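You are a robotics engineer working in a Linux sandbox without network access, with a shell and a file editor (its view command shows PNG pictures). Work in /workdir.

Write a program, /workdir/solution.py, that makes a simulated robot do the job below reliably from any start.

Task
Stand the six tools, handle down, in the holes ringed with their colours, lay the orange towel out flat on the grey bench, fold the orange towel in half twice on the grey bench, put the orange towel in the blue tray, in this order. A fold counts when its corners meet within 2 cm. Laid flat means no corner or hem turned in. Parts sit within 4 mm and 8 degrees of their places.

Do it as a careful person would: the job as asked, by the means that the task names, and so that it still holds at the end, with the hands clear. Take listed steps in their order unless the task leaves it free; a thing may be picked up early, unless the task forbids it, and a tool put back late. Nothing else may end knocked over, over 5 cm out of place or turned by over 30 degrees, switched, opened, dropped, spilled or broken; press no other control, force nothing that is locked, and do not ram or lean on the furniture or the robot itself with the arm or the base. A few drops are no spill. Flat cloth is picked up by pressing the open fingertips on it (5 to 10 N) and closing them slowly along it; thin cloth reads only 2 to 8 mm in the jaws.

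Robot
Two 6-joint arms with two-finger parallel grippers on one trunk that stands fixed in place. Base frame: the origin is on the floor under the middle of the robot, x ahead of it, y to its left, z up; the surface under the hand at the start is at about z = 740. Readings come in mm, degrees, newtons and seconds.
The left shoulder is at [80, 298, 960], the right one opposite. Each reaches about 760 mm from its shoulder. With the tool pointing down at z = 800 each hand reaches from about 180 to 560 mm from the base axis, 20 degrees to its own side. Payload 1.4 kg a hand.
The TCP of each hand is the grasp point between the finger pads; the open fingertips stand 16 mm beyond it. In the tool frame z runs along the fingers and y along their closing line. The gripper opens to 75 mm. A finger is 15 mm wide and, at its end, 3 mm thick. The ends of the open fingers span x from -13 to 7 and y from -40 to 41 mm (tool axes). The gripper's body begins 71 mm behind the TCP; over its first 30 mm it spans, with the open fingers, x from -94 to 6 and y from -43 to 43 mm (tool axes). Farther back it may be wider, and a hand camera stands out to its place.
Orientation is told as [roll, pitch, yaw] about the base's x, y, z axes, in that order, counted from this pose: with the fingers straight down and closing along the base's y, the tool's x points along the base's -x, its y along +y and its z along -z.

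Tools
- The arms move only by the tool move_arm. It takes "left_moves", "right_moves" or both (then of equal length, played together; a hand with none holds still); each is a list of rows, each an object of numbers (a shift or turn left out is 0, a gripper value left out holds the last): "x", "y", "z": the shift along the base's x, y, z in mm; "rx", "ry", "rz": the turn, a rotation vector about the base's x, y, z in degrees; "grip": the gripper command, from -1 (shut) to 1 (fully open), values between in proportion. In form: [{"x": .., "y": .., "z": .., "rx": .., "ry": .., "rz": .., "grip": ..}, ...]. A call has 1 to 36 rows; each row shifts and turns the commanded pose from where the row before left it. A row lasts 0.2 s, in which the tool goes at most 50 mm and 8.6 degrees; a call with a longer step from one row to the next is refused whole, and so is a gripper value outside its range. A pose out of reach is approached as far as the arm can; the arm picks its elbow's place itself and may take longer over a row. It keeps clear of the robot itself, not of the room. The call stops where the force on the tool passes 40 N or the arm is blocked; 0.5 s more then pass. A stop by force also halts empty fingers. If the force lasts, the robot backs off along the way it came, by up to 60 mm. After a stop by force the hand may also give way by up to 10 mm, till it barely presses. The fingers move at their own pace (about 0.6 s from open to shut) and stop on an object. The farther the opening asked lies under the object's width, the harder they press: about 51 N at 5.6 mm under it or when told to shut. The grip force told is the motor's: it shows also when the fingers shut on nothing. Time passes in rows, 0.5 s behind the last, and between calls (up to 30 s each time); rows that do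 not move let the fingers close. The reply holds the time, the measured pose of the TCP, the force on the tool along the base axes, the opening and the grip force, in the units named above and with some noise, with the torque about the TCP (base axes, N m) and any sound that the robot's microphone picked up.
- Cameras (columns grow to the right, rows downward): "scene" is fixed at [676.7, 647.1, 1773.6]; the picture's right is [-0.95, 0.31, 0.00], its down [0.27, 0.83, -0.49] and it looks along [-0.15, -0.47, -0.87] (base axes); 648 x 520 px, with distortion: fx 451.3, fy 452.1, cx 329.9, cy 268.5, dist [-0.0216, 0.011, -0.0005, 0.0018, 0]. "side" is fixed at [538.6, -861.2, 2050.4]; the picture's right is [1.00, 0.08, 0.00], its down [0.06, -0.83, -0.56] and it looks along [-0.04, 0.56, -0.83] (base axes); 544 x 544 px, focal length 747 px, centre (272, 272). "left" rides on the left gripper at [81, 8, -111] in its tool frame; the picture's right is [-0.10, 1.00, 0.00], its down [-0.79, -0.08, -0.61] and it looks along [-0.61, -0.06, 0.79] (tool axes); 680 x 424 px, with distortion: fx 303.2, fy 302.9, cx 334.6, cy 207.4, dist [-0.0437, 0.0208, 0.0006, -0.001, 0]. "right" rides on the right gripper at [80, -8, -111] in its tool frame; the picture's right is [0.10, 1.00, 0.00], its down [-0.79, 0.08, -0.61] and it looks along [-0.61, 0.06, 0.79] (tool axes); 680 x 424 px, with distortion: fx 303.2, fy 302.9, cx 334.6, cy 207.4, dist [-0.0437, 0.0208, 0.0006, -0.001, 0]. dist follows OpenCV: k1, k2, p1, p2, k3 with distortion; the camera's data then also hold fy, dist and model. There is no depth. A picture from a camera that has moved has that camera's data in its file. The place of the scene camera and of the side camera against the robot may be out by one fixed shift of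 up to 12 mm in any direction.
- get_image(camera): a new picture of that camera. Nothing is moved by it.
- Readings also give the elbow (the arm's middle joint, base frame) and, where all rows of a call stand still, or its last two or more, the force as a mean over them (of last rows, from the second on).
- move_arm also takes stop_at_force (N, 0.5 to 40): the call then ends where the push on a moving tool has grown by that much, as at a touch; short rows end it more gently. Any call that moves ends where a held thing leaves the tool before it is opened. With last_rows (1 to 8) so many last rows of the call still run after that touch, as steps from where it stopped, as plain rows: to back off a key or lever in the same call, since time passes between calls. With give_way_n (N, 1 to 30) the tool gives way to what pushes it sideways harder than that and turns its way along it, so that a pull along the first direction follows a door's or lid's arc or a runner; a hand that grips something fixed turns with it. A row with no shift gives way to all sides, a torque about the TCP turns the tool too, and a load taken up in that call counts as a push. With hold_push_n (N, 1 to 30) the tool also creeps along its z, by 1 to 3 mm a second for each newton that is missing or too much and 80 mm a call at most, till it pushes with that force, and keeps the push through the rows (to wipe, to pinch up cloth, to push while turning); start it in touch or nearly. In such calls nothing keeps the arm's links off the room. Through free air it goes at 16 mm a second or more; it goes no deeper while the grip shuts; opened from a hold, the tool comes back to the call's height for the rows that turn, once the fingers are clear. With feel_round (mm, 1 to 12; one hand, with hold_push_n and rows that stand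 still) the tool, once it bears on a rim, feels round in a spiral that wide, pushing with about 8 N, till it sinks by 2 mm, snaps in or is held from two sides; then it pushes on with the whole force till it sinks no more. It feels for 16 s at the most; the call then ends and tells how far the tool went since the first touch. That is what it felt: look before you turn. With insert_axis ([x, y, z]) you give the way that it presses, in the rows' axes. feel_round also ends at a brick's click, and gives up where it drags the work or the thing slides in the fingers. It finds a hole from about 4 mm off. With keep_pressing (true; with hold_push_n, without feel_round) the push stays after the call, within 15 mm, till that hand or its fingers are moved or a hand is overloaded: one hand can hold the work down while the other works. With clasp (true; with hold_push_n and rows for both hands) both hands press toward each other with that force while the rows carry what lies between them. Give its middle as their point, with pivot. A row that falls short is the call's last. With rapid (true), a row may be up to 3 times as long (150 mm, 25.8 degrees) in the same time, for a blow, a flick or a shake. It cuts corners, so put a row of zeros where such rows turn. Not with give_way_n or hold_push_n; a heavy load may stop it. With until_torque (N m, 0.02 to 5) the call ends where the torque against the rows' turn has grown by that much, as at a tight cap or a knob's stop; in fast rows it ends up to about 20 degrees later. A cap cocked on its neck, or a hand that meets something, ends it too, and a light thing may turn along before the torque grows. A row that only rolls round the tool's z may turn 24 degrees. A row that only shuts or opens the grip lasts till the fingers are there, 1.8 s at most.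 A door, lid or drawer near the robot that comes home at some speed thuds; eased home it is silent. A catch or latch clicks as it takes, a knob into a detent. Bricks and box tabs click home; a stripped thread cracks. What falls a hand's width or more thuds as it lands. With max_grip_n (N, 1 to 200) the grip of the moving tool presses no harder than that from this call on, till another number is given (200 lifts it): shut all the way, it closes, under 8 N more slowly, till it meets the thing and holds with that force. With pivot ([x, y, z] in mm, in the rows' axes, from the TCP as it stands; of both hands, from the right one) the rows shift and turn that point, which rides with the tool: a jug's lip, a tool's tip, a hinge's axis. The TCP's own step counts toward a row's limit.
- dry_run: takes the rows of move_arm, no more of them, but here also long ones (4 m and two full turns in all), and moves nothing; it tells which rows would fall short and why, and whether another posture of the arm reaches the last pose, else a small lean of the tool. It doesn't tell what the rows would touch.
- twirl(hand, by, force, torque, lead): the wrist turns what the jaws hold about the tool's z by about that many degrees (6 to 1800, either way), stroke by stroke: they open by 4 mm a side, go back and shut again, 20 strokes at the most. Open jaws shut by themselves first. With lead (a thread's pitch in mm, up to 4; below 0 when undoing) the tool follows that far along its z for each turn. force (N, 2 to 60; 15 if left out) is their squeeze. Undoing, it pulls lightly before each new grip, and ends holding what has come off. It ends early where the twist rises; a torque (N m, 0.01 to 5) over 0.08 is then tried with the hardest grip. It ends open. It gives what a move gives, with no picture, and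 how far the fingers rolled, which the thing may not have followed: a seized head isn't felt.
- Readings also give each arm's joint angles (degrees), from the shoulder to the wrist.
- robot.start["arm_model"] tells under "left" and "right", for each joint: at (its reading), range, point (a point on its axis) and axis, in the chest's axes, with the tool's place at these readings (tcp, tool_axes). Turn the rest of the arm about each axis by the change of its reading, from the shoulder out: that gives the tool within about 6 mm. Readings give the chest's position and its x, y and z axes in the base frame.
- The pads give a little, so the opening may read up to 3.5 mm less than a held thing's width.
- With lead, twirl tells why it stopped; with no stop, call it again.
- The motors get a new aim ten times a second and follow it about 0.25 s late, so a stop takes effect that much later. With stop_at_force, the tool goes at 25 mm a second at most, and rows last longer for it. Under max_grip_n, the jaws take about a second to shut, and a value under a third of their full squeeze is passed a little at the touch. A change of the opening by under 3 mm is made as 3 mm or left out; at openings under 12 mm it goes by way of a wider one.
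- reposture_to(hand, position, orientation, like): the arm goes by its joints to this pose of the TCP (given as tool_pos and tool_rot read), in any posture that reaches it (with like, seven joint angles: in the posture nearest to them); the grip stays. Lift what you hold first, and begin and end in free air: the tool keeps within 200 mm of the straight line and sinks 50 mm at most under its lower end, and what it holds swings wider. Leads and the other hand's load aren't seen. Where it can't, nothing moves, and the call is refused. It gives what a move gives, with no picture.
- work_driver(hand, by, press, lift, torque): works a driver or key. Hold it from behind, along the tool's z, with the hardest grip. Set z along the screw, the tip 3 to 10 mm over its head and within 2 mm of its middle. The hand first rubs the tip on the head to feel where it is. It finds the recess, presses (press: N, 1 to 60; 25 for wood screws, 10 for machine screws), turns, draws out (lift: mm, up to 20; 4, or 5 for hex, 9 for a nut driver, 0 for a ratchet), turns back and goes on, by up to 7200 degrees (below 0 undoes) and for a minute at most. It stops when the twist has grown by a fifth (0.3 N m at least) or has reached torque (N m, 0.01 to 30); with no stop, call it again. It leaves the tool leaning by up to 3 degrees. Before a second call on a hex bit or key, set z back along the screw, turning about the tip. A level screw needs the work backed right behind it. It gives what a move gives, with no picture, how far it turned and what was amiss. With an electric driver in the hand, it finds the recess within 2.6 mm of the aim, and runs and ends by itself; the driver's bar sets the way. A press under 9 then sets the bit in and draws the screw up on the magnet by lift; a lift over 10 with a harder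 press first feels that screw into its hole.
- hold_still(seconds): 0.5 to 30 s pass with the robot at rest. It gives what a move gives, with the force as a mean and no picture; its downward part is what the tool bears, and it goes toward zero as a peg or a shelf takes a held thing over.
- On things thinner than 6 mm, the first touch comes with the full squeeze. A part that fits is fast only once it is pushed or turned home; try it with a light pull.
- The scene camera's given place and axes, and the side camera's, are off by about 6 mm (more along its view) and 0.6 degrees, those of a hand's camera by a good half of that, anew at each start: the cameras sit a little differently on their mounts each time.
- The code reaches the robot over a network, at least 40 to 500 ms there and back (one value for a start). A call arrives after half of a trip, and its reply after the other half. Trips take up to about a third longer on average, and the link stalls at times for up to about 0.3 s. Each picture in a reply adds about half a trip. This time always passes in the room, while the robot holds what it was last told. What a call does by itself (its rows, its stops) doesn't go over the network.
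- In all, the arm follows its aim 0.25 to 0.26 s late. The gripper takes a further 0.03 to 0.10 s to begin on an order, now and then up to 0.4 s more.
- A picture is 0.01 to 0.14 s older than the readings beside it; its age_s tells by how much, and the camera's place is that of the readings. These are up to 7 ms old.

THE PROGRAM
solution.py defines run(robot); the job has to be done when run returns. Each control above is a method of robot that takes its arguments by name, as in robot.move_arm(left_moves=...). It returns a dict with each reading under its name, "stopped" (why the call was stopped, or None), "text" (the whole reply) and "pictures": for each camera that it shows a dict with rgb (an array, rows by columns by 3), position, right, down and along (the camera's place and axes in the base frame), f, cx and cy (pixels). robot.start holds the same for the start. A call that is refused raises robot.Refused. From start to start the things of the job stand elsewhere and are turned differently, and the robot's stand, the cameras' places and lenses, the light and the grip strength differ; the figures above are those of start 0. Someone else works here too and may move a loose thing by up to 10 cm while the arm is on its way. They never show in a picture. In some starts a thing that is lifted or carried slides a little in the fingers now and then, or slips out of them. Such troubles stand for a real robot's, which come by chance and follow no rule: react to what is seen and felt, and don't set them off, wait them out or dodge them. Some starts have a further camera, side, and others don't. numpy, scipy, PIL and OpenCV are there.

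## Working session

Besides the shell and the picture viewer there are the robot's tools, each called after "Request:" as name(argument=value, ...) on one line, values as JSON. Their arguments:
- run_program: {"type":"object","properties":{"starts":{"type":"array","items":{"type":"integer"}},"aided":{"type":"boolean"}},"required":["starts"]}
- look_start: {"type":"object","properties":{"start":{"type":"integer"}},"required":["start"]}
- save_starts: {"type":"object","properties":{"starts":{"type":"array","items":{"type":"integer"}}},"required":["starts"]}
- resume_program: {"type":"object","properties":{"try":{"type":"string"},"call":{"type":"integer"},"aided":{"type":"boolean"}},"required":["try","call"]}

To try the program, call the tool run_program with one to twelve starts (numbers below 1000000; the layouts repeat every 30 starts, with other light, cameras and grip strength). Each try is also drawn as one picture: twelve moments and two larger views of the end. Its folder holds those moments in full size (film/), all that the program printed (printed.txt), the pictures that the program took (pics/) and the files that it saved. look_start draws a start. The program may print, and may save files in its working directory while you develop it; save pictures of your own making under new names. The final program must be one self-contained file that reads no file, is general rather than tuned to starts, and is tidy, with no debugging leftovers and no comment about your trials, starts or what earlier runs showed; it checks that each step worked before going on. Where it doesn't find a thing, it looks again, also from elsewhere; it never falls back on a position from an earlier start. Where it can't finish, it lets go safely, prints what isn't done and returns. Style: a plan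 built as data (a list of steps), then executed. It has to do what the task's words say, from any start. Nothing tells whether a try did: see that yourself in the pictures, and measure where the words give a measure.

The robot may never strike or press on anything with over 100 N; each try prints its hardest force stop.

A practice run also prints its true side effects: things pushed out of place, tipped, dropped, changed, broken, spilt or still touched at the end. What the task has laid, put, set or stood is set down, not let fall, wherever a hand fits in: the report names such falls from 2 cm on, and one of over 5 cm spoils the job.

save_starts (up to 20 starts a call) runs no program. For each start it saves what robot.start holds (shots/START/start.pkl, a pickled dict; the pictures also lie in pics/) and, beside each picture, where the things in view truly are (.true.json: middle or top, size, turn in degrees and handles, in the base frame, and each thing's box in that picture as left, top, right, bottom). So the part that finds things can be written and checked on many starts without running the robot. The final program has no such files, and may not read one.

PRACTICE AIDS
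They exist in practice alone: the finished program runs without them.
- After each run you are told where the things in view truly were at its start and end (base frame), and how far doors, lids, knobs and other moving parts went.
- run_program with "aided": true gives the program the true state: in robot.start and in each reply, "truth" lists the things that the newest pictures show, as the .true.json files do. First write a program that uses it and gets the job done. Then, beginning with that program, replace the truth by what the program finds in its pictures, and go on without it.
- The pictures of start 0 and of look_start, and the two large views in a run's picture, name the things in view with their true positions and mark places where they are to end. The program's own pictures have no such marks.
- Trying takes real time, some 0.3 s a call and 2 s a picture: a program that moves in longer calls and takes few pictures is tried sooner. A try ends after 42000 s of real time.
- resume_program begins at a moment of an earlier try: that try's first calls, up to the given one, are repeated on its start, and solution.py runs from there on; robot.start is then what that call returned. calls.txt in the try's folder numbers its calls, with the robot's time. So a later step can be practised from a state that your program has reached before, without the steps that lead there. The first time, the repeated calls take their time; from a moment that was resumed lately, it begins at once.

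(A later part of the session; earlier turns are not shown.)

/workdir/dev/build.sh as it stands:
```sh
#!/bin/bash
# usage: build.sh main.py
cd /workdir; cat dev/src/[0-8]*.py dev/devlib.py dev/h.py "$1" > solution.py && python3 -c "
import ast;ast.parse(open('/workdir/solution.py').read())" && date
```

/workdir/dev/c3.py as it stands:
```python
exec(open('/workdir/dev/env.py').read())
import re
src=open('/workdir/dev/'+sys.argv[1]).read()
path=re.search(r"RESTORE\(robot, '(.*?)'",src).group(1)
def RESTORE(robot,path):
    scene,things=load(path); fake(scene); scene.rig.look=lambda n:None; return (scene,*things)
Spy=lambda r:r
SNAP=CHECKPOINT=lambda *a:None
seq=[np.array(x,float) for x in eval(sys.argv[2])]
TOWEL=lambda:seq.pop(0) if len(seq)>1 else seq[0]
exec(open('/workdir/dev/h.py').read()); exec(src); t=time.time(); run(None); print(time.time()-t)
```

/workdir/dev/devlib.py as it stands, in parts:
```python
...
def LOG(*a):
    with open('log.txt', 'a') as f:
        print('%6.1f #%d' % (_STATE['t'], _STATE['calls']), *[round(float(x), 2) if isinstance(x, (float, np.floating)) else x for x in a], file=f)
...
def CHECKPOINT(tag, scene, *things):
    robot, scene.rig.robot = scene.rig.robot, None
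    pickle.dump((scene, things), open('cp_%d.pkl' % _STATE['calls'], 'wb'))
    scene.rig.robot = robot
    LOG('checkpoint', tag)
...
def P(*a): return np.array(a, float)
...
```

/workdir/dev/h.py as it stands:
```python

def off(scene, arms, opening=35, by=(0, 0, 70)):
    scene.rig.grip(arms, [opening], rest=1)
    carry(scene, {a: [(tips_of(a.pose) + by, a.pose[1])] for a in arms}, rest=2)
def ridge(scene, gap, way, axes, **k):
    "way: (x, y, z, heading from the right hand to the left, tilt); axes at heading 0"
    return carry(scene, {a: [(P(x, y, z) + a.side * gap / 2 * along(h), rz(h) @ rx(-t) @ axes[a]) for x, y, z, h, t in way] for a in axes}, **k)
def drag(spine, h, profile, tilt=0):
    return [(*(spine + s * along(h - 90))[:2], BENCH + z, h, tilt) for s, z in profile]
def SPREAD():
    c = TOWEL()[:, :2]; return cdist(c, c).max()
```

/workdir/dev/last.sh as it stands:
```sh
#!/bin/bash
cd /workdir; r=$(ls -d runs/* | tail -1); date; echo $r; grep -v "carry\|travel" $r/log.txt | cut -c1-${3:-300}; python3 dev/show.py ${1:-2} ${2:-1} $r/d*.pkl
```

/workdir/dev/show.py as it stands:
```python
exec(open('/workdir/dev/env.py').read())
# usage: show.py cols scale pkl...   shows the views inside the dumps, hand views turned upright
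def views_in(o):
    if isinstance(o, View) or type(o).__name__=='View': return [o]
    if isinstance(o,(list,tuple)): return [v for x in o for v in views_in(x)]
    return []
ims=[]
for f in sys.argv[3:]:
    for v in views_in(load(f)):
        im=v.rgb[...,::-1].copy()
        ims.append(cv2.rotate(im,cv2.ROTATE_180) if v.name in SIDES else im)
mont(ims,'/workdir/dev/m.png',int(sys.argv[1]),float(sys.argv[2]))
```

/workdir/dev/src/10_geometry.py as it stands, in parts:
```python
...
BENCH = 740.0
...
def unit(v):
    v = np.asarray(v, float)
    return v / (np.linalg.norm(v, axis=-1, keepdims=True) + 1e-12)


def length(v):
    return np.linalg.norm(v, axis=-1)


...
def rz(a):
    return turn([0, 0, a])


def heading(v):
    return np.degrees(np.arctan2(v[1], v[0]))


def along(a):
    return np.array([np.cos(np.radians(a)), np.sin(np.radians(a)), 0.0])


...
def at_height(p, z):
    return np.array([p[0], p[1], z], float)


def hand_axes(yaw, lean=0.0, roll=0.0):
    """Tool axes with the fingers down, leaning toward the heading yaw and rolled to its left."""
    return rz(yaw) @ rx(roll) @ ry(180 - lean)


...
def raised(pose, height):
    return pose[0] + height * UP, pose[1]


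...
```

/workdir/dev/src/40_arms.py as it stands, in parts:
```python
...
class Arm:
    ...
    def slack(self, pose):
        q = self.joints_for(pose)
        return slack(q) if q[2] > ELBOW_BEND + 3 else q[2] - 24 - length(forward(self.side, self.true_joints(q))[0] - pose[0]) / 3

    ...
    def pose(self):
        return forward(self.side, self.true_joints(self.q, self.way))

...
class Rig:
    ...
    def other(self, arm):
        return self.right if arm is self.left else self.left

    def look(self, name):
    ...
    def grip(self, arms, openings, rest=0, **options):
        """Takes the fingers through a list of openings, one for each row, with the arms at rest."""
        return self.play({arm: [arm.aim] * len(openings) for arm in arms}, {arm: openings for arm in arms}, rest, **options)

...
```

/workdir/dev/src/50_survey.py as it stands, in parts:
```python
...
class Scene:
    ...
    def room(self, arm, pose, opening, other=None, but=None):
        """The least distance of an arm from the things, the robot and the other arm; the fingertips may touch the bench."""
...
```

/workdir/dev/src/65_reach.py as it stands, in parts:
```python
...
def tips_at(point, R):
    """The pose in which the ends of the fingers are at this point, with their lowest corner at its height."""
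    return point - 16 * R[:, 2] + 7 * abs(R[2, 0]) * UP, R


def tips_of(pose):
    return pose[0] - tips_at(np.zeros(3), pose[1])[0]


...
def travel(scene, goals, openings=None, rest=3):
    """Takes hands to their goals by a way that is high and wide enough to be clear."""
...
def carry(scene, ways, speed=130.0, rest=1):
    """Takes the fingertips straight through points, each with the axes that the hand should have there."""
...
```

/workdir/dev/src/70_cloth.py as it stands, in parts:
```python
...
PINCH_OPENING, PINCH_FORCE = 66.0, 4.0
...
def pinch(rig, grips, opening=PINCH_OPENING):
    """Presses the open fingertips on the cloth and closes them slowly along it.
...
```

```bash
/workdir/dev/last.sh
```

```text
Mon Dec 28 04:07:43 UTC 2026
runs/032_start6
 216.0 #120   shut [ 2.6 -2.5  2.4] [-2.5  1.  14.2] 5.0 [5.6 4.  1.6] [-1.5 -1.9 12.2] 4.0
 216.0 #122 SNAP 1 shut [[389, 147, 743], [564, -22, 743], [567, -19, 747], [396, 148, 751]] 0.44 769.0 {}
 216.0 #122 [(array([460.5,  32.6, 742.8]), 5.0, array([-2.5,  1. , 14.2])), (array([357. , -65.3, 742.4]), 4.0, array([-1.5, -1.9, 12.2]))]
 219.3 #124 SNAP 2 hang [[467, 61, 770], [461, 49, 773], [478, 59, 802], [464, 68, 785]] 0.12 931.0 {}
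 219.3 #124 [(array([454.5,  32.8, 906. ]), 4.8, array([ 1.8, -1.5, -0.8])), (array([355.8, -70.4, 913.3]), 4.0, array([ 1. ,  0.1, -1.8]))]
 228.1 #127 SNAP 3 down [[528, 84, 743], [527, 75, 749], [503, 93, 749], [497, 87, 743]] 0.25 784.0 {}
 228.1 #127 32.31 [(array([395.2,  48.2, 758.5]), 4.6), (array([391.8, -94.8, 753.6]), 3.8)]
```

View /workdir/dev/m.png

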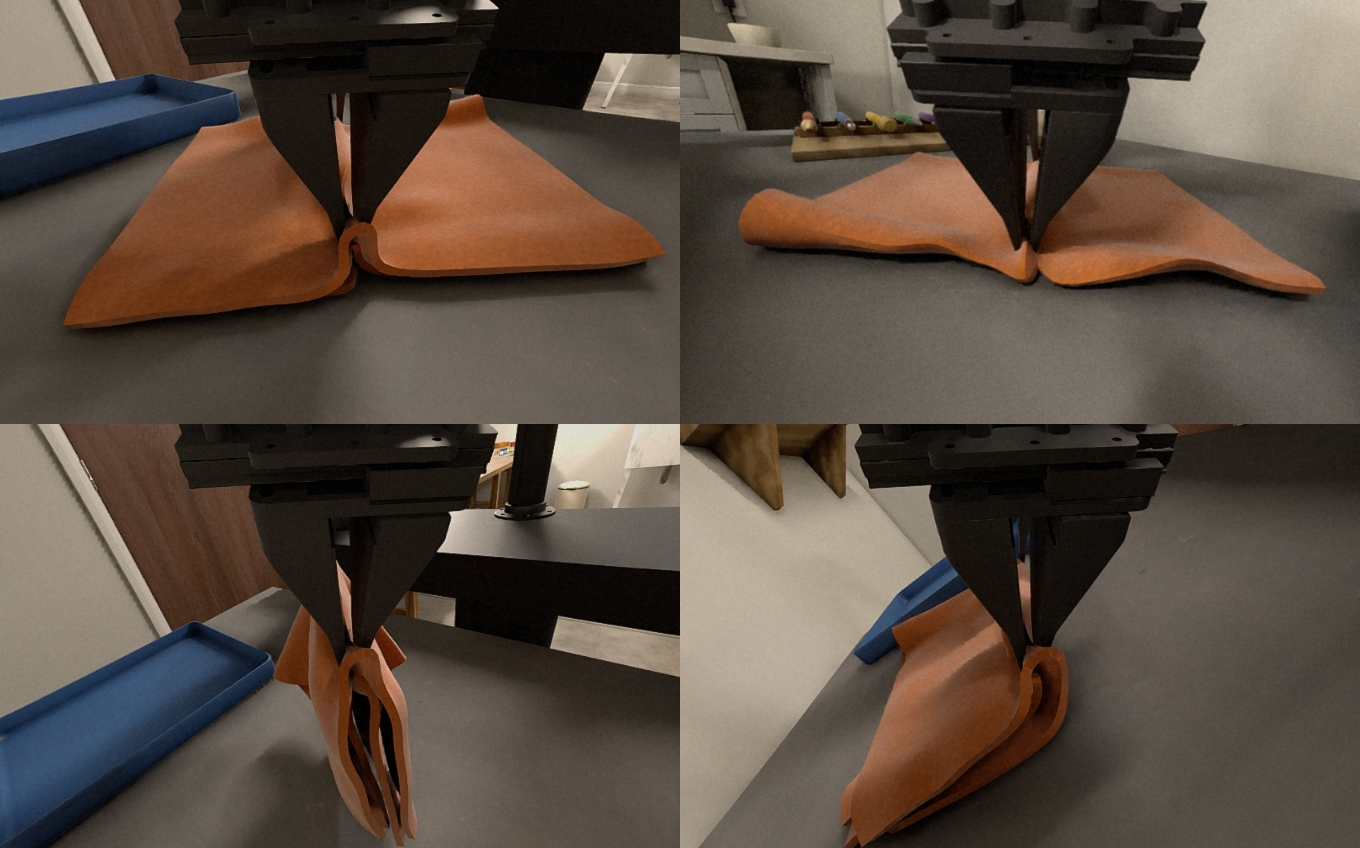

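```bash
cd /workdir; cat > dev/t4.py <<'E'
def run(robot):
    global PINCH_FORCE
    robot = Spy(robot)
    scene, = RESTORE(robot, '/workdir/runs/029_start6/cp_109.pkl'); rig = scene.rig; L, R = rig.left, rig.right
    axes = {L: hand_axes(180, 14), R: hand_axes(0, 14)}; gap = 210
    h = 172; spine = P(378, -115, 0)
    ridge(scene, gap, drag(spine, h, [(255, 205)]), axes, speed=130, rest=4)
    ridge(scene, gap, drag(spine, h, [(235, 182), (138, 138), (30, 32), (0, 14)]), axes, speed=110, rest=2)
    off(scene, [L, R], 45)
    SNAP(rig, 'half', ['scene', 'side'])
    CHECKPOINT('half', scene)
E
python3 dev/c3.py t4.py "[[(246,138,742),(264,-150,742),(679,-123,742),(648,172,742)]]" && dev/build.sh dev/t4.py
```

```text
   carry {'l': '-29/14/27/13 -8/14/28/12', 'r': '139/34/16/13 147/39/16/12'}
   carry {'l': '-7/21/39/23 -7/21/42/26 -8/14/38/17 -8/14/45/19 -8/14/48/8 -6/8/47/14', 'r': '146/35/16/23 145/32/15/26 143/17/8/17 143/3/8/21 127/14/13/50 127/14/10/28'}
   carry {'l': '-7/9/35/29', 'r': '126/13/10/29'}
1.134568452835083
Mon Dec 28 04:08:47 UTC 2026
```

Request:
resume_program(try="runs/029_start6", call=109, aided=true)

```text
start 6: the program ran to its end; ended at 206 s after 6 calls; force stops 0; side effects: none; picture: runs/033_start6/film.png
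truly, at the start (base frame, mm): tool stand middle [601.0, 297.0, 772.0], turned -96.0 degrees; red mop brush middle [318.0, 330.0, 770.0], turned -6.0 degrees; blue ball stylus middle [361.0, 327.0, 770.0], turned -6.0 degrees; yellow sponge stick middle [403.0, 322.0, 770.0], turned -6.0 degrees; green rubber shaper middle [447.0, 320.0, 770.0], turned -6.0 degrees; purple liner brush middle [489.0, 312.0, 770.0], turned -6.0 degrees; black hole punch middle [532.0, 307.0, 770.0], turned -6.0 degrees; orange towel middle [459.0, 23.0, 762.0], its own corners [[385.0, 69.0, 743.0], [453.0, -39.0, 745.0], [578.0, -75.0, 747.0], [444.0, 84.0, 764.0]], 30% lying open; grey bench top [480.0, 15.0, 740.0], turned -90.0 degrees; blue tray top [511.0, -317.0, 744.0], turned -91.0 degrees; tool board middle [466.0, 312.0, 754.0], turned -96.0 degrees
truly, at the end (base frame, mm): tool stand middle [601.0, 297.0, 772.0], turned -96.0 degrees; red mop brush middle [318.0, 330.0, 770.0], turned -6.0 degrees; blue ball stylus middle [361.0, 327.0, 770.0], turned -6.0 degrees; yellow sponge stick middle [403.0, 322.0, 770.0], turned -6.0 degrees; green rubber shaper middle [447.0, 320.0, 770.0], turned -6.0 degrees; purple liner brush middle [489.0, 312.0, 770.0], turned -6.0 degrees; black hole punch middle [532.0, 307.0, 770.0], turned -6.0 degrees; orange towel middle [386.0, -33.0, 746.0], its own corners [[247.0, 73.0, 743.0], [542.0, 39.0, 743.0], [545.0, 44.0, 748.0], [252.0, 77.0, 751.0]], 49% lying open; grey bench top [480.0, 15.0, 740.0], turned -90.0 degrees; blue tray top [511.0, -317.0, 744.0], turned -91.0 degrees; blue tray middle [511.0, -317.0, 755.0], turned -91.0 degrees
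```

```bash
/workdir/dev/last.sh
```

```text
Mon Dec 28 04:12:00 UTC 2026
runs/033_start6
 205.3 #115 SNAP 1 half [[247, 73, 743], [542, 39, 743], [545, 44, 748], [252, 77, 751]] 0.49 767.0 {}
 205.3 #115 checkpoint half
```

View /workdir/dev/m.png

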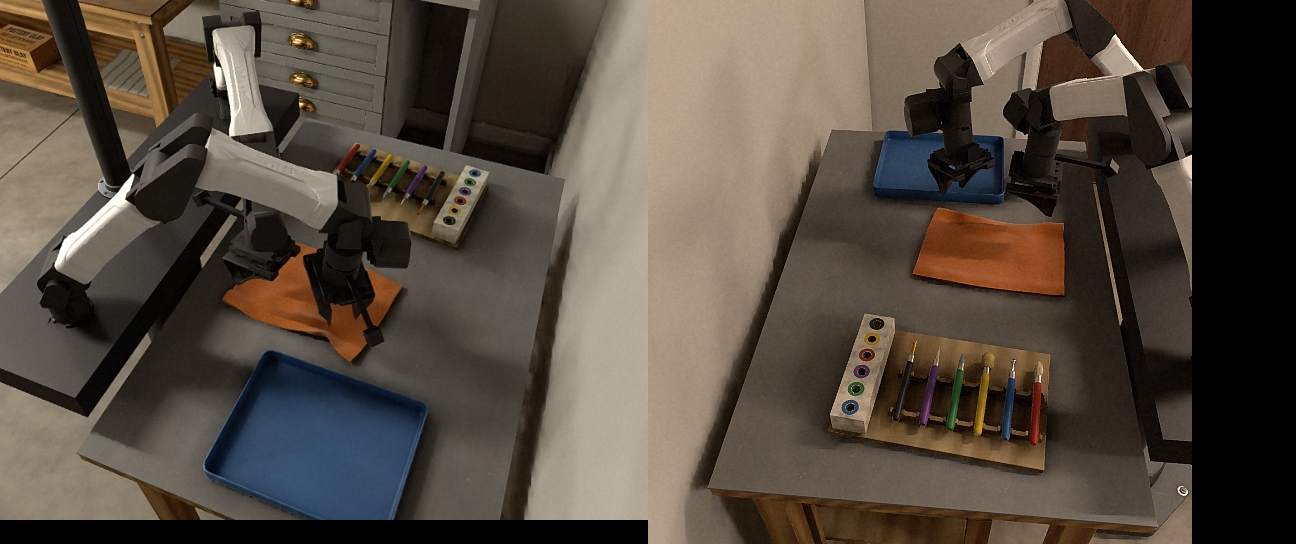

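```bash
cd /workdir; cat > dev/t4.py <<'E'
def run(robot):
    global PINCH_FORCE
    robot = Spy(robot)
    scene, = RESTORE(robot, '/workdir/runs/033_start6/cp_115.pkl'); rig = scene.rig; L, R = rig.left, rig.right
    rig.look('scene'); c = TOWEL()
    PINCH_FORCE = 8; opening = 58
    u = unit((c[1] + c[2] - c[0] - c[3]) * [1, 1, 0]); y = heading(u) + 90; gap = 158
    m = at_height((c[1] + c[2]) / 2 - 99 * along(y), BENCH) - (opening / 2 + 6) * u
    axes = {L: hand_axes(180, 20), R: hand_axes(0, 22)}
    shift = -(opening / 2 - 4) * u
    grips = {k: (tips_at(m + k.side * gap / 2 * along(y), rz(y) @ axes[k]), shift) for k in axes}
    LOG([(k.slack(p), scene.room(k, p, 70, grips[rig.other(k)][0])) for k, (p, _) in grips.items()])
    travel(scene, {a: raised(p, 50) for a, (p, _) in grips.items()}, openings={L: opening, R: opening})
    pinch(rig, grips, opening)
    SNAP(rig, 'shut', ['left', 'right'])
    LOG([(tips_of(a.pose), a.width, a.force) for a in axes])
    CHECKPOINT('shut', scene)
    m = m + shift
    ridge(scene, gap, drag(m, y, [(10, 25)], 0) + drag(m, y, [(110, 25)], 30) + drag(m, y, [(100, 45)], 30), axes, speed=110, rest=2)
    SNAP(rig, 'pulled', ['left'])
    c = TOWEL(); end = at_height((c[0] + c[3]) / 2 - 99 * along(y), BENCH)
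    ridge(scene, gap, drag(end, y, [(205, 70), (150, 85)], 30) + drag(end, y, [(95, 60), (58, 26)], 45), axes, speed=100, rest=3)
    SNAP(rig, 'down', ['left', 'right'])
    LOG(SPREAD(), [(tips_of(a.pose), a.width) for a in axes])
    CHECKPOINT('down', scene)
    rig.grip([L, R], [15, 25, 35], rest=2)
    SNAP(rig, 'open', ['left', 'right'])
    carry(scene, {a: [(tips_of(a.pose) + [-40, 0, 45], a.pose[1])] for a in axes}, rest=4)
    SNAP(rig, 'off', ['left', 'right'])
    LOG(SPREAD())
    CHECKPOINT('off', scene)
E
python3 dev/c3.py t4.py "[[[247, 73, 743], [542, 39, 743], [545, 44, 748], [252, 77, 751]],[[357, 60, 743], [542, 39, 743], [545, 44, 748], [362, 64, 751]]]" && dev/build.sh dev/t4.py
```

```text
[(np.float64(28.22714458005307), np.float64(25.636988521501998)), (np.float64(52.26627887870201), np.float64(25.636988521502))]
   travel 70 50 0.26 18.26
  shut [-17.7  13.1 -27.7] [ 0.1 -0.3 -1.2] 4 [-20.2  -9.8 -21.2] [-0.1 -0.3 -1. ] 4
[(array([462.9,  42.4, 712.4]), 4, array([ 0.1, -0.3, -1.2])), (array([ 442.4, -139. ,  718.9]), 4, array([-0.1, -0.3, -1. ]))]
   carry {'l': '-96/20/34/25 -101/35/47/25 -101/35/47/25', 'r': '83/22/50/25 89/36/48/25 89/36/48/25'}
   carry {'l': '-101/35/48/25 -101/35/50/25 -104/48/41/25 -104/48/33/25', 'r': '89/36/49/25 89/36/51/25 92/49/25/25 92/49/18/25'}
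188.68 [(array([414.7,  35.4, 766.1]), 4), (array([ 396.8, -121.1,  765.8]), 4)]
   carry {'l': '-104/48/27/25', 'r': '92/49/12/25'}
188.68
1.0615630149841309
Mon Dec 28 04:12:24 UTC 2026
```

Request:
resume_program(try="runs/033_start6", call=115, aided=true)

```text
start 6: the program ran to its end; ended at 231 s after 19 calls; force stops 0; side effects: none; picture: runs/034_start6/film.png
truly, at the start (base frame, mm): tool stand middle [601.0, 297.0, 772.0], turned -96.0 degrees; red mop brush middle [318.0, 330.0, 770.0], turned -6.0 degrees; blue ball stylus middle [361.0, 327.0, 770.0], turned -6.0 degrees; yellow sponge stick middle [403.0, 322.0, 770.0], turned -6.0 degrees; green rubber shaper middle [447.0, 320.0, 770.0], turned -6.0 degrees; purple liner brush middle [489.0, 312.0, 770.0], turned -6.0 degrees; black hole punch middle [532.0, 307.0, 770.0], turned -6.0 degrees; orange towel middle [459.0, 23.0, 762.0], its own corners [[385.0, 69.0, 743.0], [453.0, -39.0, 745.0], [578.0, -75.0, 747.0], [444.0, 84.0, 764.0]], 30% lying open; grey bench top [480.0, 15.0, 740.0], turned -90.0 degrees; blue tray top [511.0, -317.0, 744.0], turned -91.0 degrees; tool board middle [466.0, 312.0, 754.0], turned -96.0 degrees
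truly, at the end (base frame, mm): tool stand middle [601.0, 297.0, 772.0], turned -96.0 degrees; red mop brush middle [318.0, 330.0, 770.0], turned -6.0 degrees; blue ball stylus middle [361.0, 327.0, 770.0], turned -6.0 degrees; yellow sponge stick middle [403.0, 322.0, 770.0], turned -6.0 degrees; green rubber shaper middle [447.0, 320.0, 770.0], turned -6.0 degrees; purple liner brush middle [489.0, 312.0, 770.0], turned -6.0 degrees; black hole punch middle [532.0, 307.0, 770.0], turned -6.0 degrees; orange towel middle [412.0, -31.0, 755.0], its own corners [[333.0, 64.0, 743.0], [433.0, 58.0, 770.0], [398.0, 70.0, 779.0], [341.0, 70.0, 750.0]], 27% lying open; grey bench top [480.0, 15.0, 740.0], turned -90.0 degrees; blue tray top [511.0, -317.0, 744.0], turned -91.0 degrees; blue tray middle [511.0, -317.0, 755.0], turned -91.0 degrees; tool board middle [466.0, 312.0, 754.0], turned -96.0 degrees
```

```bash
/workdir/dev/last.sh 3 0.9
```

```text
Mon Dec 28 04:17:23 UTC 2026
runs/034_start6
 205.5 #116 [(np.float64(28.22714458005307), np.float64(25.636988521501998)), (np.float64(52.26627887870201), np.float64(25.636988521502))]
 218.4 #121   shut [15.7 -4.1  9.6] [ 5.  -0.9  9.4] 8.0 [14.7 -0.1  0.9] [4.7 1.  5.5] 7.6
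 218.4 #123 SNAP 1 shut [[266, 78, 743], [503, 43, 746], [506, 47, 748], [271, 82, 751]] 0.43 775.0 {}
 218.4 #123 [(array([497.8,  21.5, 749.9]), 8.0, array([ 5. , -0.9,  9.4])), (array([ 478.5, -126.8,  741.7]), 7.6, array([4.7, 1. , 5.5]))]
 218.4 #123 checkpoint shut
 222.0 #125 SNAP 2 pulled [[348, 68, 743], [578, 35, 769], [581, 39, 771], [356, 72, 750]] 0.42 804.0 {}
 226.7 #128 SNAP 3 down [[337, 65, 743], [418, 61, 768], [418, 65, 772], [345, 70, 750]] 0.26 784.0 {}
 226.7 #128 81.1 [(array([409.8,  38. , 768.2]), 6.9), (array([ 390.4, -110.2,  767.4]), 6.9)]
 226.7 #128 checkpoint down
 228.8 #131 SNAP 4 open [[337, 65, 743], [428, 56, 767], [424, 65, 777], [345, 70, 750]] 0.27 788.0 {}
 231.0 #134 SNAP 5 off [[333, 64, 743], [433, 58, 770], [398, 70, 779], [341, 70, 750]] 0.27 803.0 {}
 231.0 #134 100.18
 231.0 #134 checkpoint off
```

View /workdir/dev/m.png

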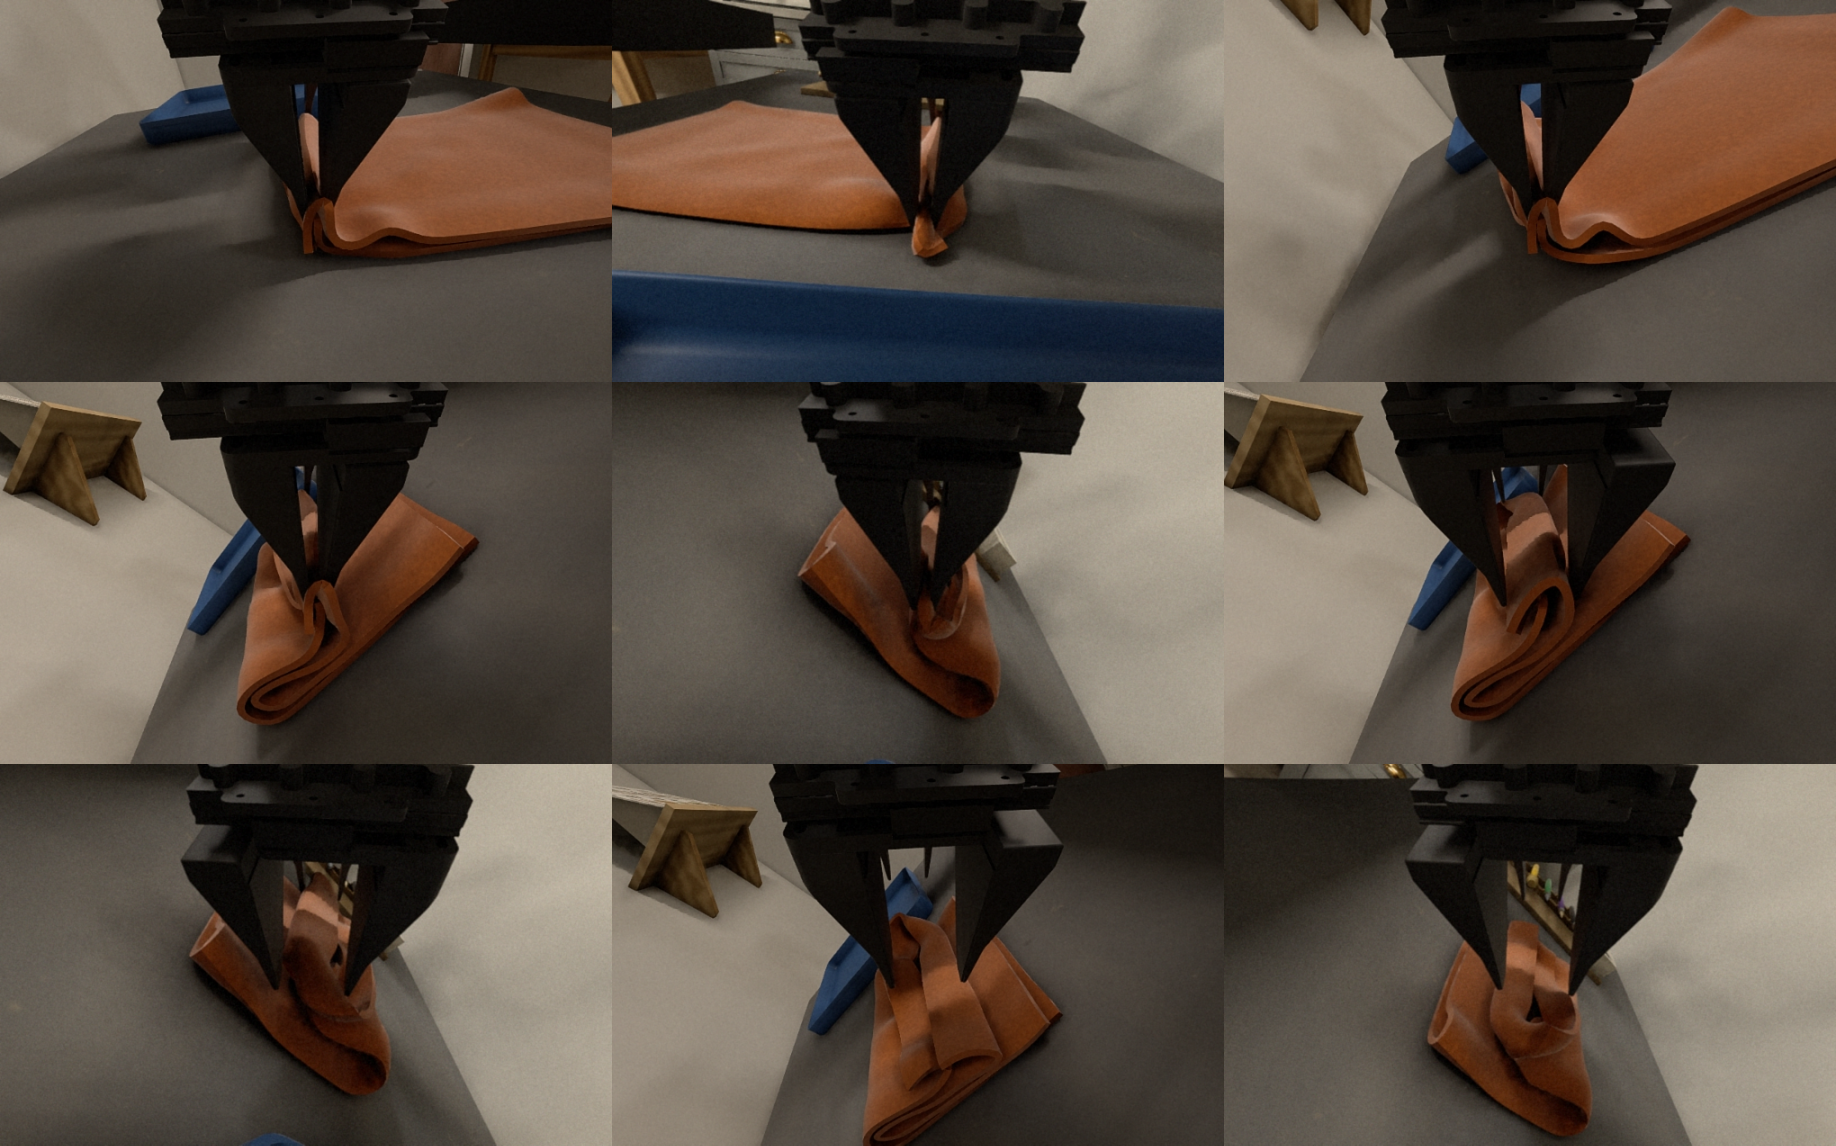

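```bash
cd /workdir; cat > dev/t4.py <<'E'
def run(robot):
    global PINCH_FORCE
    robot = Spy(robot)
    scene, = RESTORE(robot, '/workdir/runs/033_start6/cp_115.pkl'); rig = scene.rig; L, R = rig.left, rig.right
    rig.look('scene'); c = TOWEL()
    PINCH_FORCE = 10; opening = 74
    u = unit((c[1] + c[2] - c[0] - c[3]) * [1, 1, 0]); y = heading(u) + 90; gap = 160
    m = at_height(c.mean(0) - (12 + gap / 2) * along(y), BENCH)
    axes = {L: hand_axes(180, 8), R: hand_axes(0, 32)}
    grips = {k: (tips_at(m + k.side * gap / 2 * along(y), rz(y) @ axes[k]), np.zeros(3)) for k in axes}
    LOG([(k.slack(p), scene.room(k, p, 70, grips[rig.other(k)][0])) for k, (p, _) in grips.items()])
    travel(scene, {a: raised(p, 50) for a, (p, _) in grips.items()}, openings={L: opening, R: opening})
    pinch(rig, grips, opening)
    SNAP(rig, 'shut', ['left', 'right'])
    LOG([(tips_of(a.pose), a.width, a.force) for a in axes])
    gap = length(tips_of(L.pose) - tips_of(R.pose)) + 3
    h = y; spine = P(350, -40, 0)
    ridge(scene, gap, [(m[0], m[1], 910, y, 0)], axes, speed=130, rest=3)
    SNAP(rig, 'hang', ['left'])
    LOG([(tips_of(a.pose), a.width, a.force) for a in axes])
    ridge(scene, gap, drag(spine, h, [(260, 160)], 25), axes, speed=150, rest=2)
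    ridge(scene, gap, drag(spine, h, [(125, 105), (65, 72), (22, 32), (0, 14)], 25), axes, speed=130, rest=2)
    SNAP(rig, 'down', ['left'])
    LOG(SPREAD(), [(tips_of(a.pose), a.width) for a in axes])
E
python3 dev/c3.py t4.py "[[[247, 73, 743], [542, 39, 743], [545, 44, 748], [252, 77, 751]]]" && dev/build.sh dev/t4.py
```

```text
[(np.float64(48.82794291008354), np.float64(30.08482632254246)), (np.float64(46.0095542008831), np.float64(28.843197502798034))]
   travel 70 50 10.42 28.42
  shut [-15.9  10.  -23.6] [ 0.1 -0.3 -1.2] 4 [-26.  -18.2 -20.8] [-0.1 -0.3 -1. ] 4
[(array([378.3,  56.9, 716.5]), 4, array([ 0.1, -0.3, -1.2])), (array([ 349.9, -132. ,  719.1]), 4, array([-0.1, -0.3, -1. ]))]
   carry {'l': '-96/7/34/55 -96/8/17/62', 'r': '82/29/49/54 83/31/40/62'}
[(array([397.,  63., 910.]), 4, array([ 0.1, -0.3, -1.2])), (array([ 374.9, -129.2,  910.1]), 4, array([-0.1, -0.3, -1. ]))]
   carry {'l': '-97/11/20/62 -97/18/14/62 -98/34/19/66', 'r': '85/33/45/62 88/35/46/62 90/39/43/66'}
   carry {'l': '-98/30/48/63 -98/26/55/62 -98/26/59/62 -98/26/49/59 -98/26/44/41', 'r': '90/39/45/63 90/39/45/62 90/39/29/44 90/39/17/33 90/39/12/36'}
299.41 [(array([360.9,  56.2, 754.1]), 4), (array([ 338.8, -136.1,  754. ]), 4)]
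1.3100695610046387
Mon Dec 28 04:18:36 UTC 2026
```

Request:
resume_program(try="runs/033_start6", call=115, aided=true)

```text
start 6: the program ran to its end; ended at 230 s after 13 calls; force stops 0; side effects: class towel is still touched; picture: runs/035_start6/film.png
truly, at the start (base frame, mm): tool stand middle [601.0, 297.0, 772.0], turned -96.0 degrees; red mop brush middle [318.0, 330.0, 770.0], turned -6.0 degrees; blue ball stylus middle [361.0, 327.0, 770.0], turned -6.0 degrees; yellow sponge stick middle [403.0, 322.0, 770.0], turned -6.0 degrees; green rubber shaper middle [447.0, 320.0, 770.0], turned -6.0 degrees; purple liner brush middle [489.0, 312.0, 770.0], turned -6.0 degrees; black hole punch middle [532.0, 307.0, 770.0], turned -6.0 degrees; orange towel middle [459.0, 23.0, 762.0], its own corners [[385.0, 69.0, 743.0], [453.0, -39.0, 745.0], [578.0, -75.0, 747.0], [444.0, 84.0, 764.0]], 30% lying open; grey bench top [480.0, 15.0, 740.0], turned -90.0 degrees; blue tray top [511.0, -317.0, 744.0], turned -91.0 degrees; tool board middle [466.0, 312.0, 754.0], turned -96.0 degrees
truly, at the end (base frame, mm): tool stand middle [601.0, 297.0, 772.0], turned -96.0 degrees; red mop brush middle [318.0, 330.0, 770.0], turned -6.0 degrees; blue ball stylus middle [361.0, 327.0, 770.0], turned -6.0 degrees; yellow sponge stick middle [403.0, 322.0, 770.0], turned -6.0 degrees; green rubber shaper middle [447.0, 320.0, 770.0], turned -6.0 degrees; purple liner brush middle [489.0, 312.0, 770.0], turned -6.0 degrees; black hole punch middle [532.0, 307.0, 770.0], turned -6.0 degrees; orange towel middle [401.0, -51.0, 754.0], its own corners [[507.0, 12.0, 743.0], [482.0, 31.0, 750.0], [478.0, 43.0, 754.0], [480.0, 21.0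, 743.0]], 26% lying open; grey bench top [480.0, 15.0, 740.0], turned -90.0 degrees; blue tray top [511.0, -317.0, 744.0], turned -91.0 degrees; blue tray middle [511.0, -317.0, 755.0], turned -91.0 degrees; tool board middle [466.0, 312.0, 754.0], turned -96.0 degrees
```

```bash
/workdir/dev/last.sh 2 1.3
```

```text
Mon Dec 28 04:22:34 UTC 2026
runs/035_start6
 205.5 #116 [(np.float64(48.82794291008354), np.float64(30.08482632254246)), (np.float64(46.0095542008831), np.float64(28.843197502798034))]
 218.4 #121   shut [ 2.9 -2.8  3.7] [ 0.1  0.3 18.7] 14.1 [ 0.2 -0.2 -0.2] [ 0.2 -0.1 14.7] 9.2
 218.4 #123 SNAP 1 shut [[269, 68, 743], [512, 50, 743], [515, 54, 748], [281, 71, 753]] 0.41 778.0 {}
 218.4 #123 [(array([399. ,  42.9, 743.7]), 14.1, array([ 0.1,  0.3, 18.7])), (array([ 376.4, -110.9,  740.8]), 9.2, array([ 0.2, -0.1, 14.7]))]
 221.8 #125 SNAP 2 hang [[393, 38, 757], [397, 49, 791], [405, 56, 796], [381, 47, 781]] 0.09 942.0 {}
 221.8 #125 [(array([395.4,  41. , 906.3]), 12.0, array([ 0.2, -0.2, -1.8])), (array([ 374.7, -112.4,  910.6]), 9.0, array([ 0.3,  0.4, -1.9]))]
 229.8 #128 SNAP 3 down [[507, 12, 743], [482, 31, 750], [478, 43, 754], [480, 21, 743]] 0.26 783.0 {}
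 229.8 #128 42.45 [(array([366.5,  34.2, 757.2]), 12.0), (array([ 344.8, -117.5,  754.5]), 8.6)]
```

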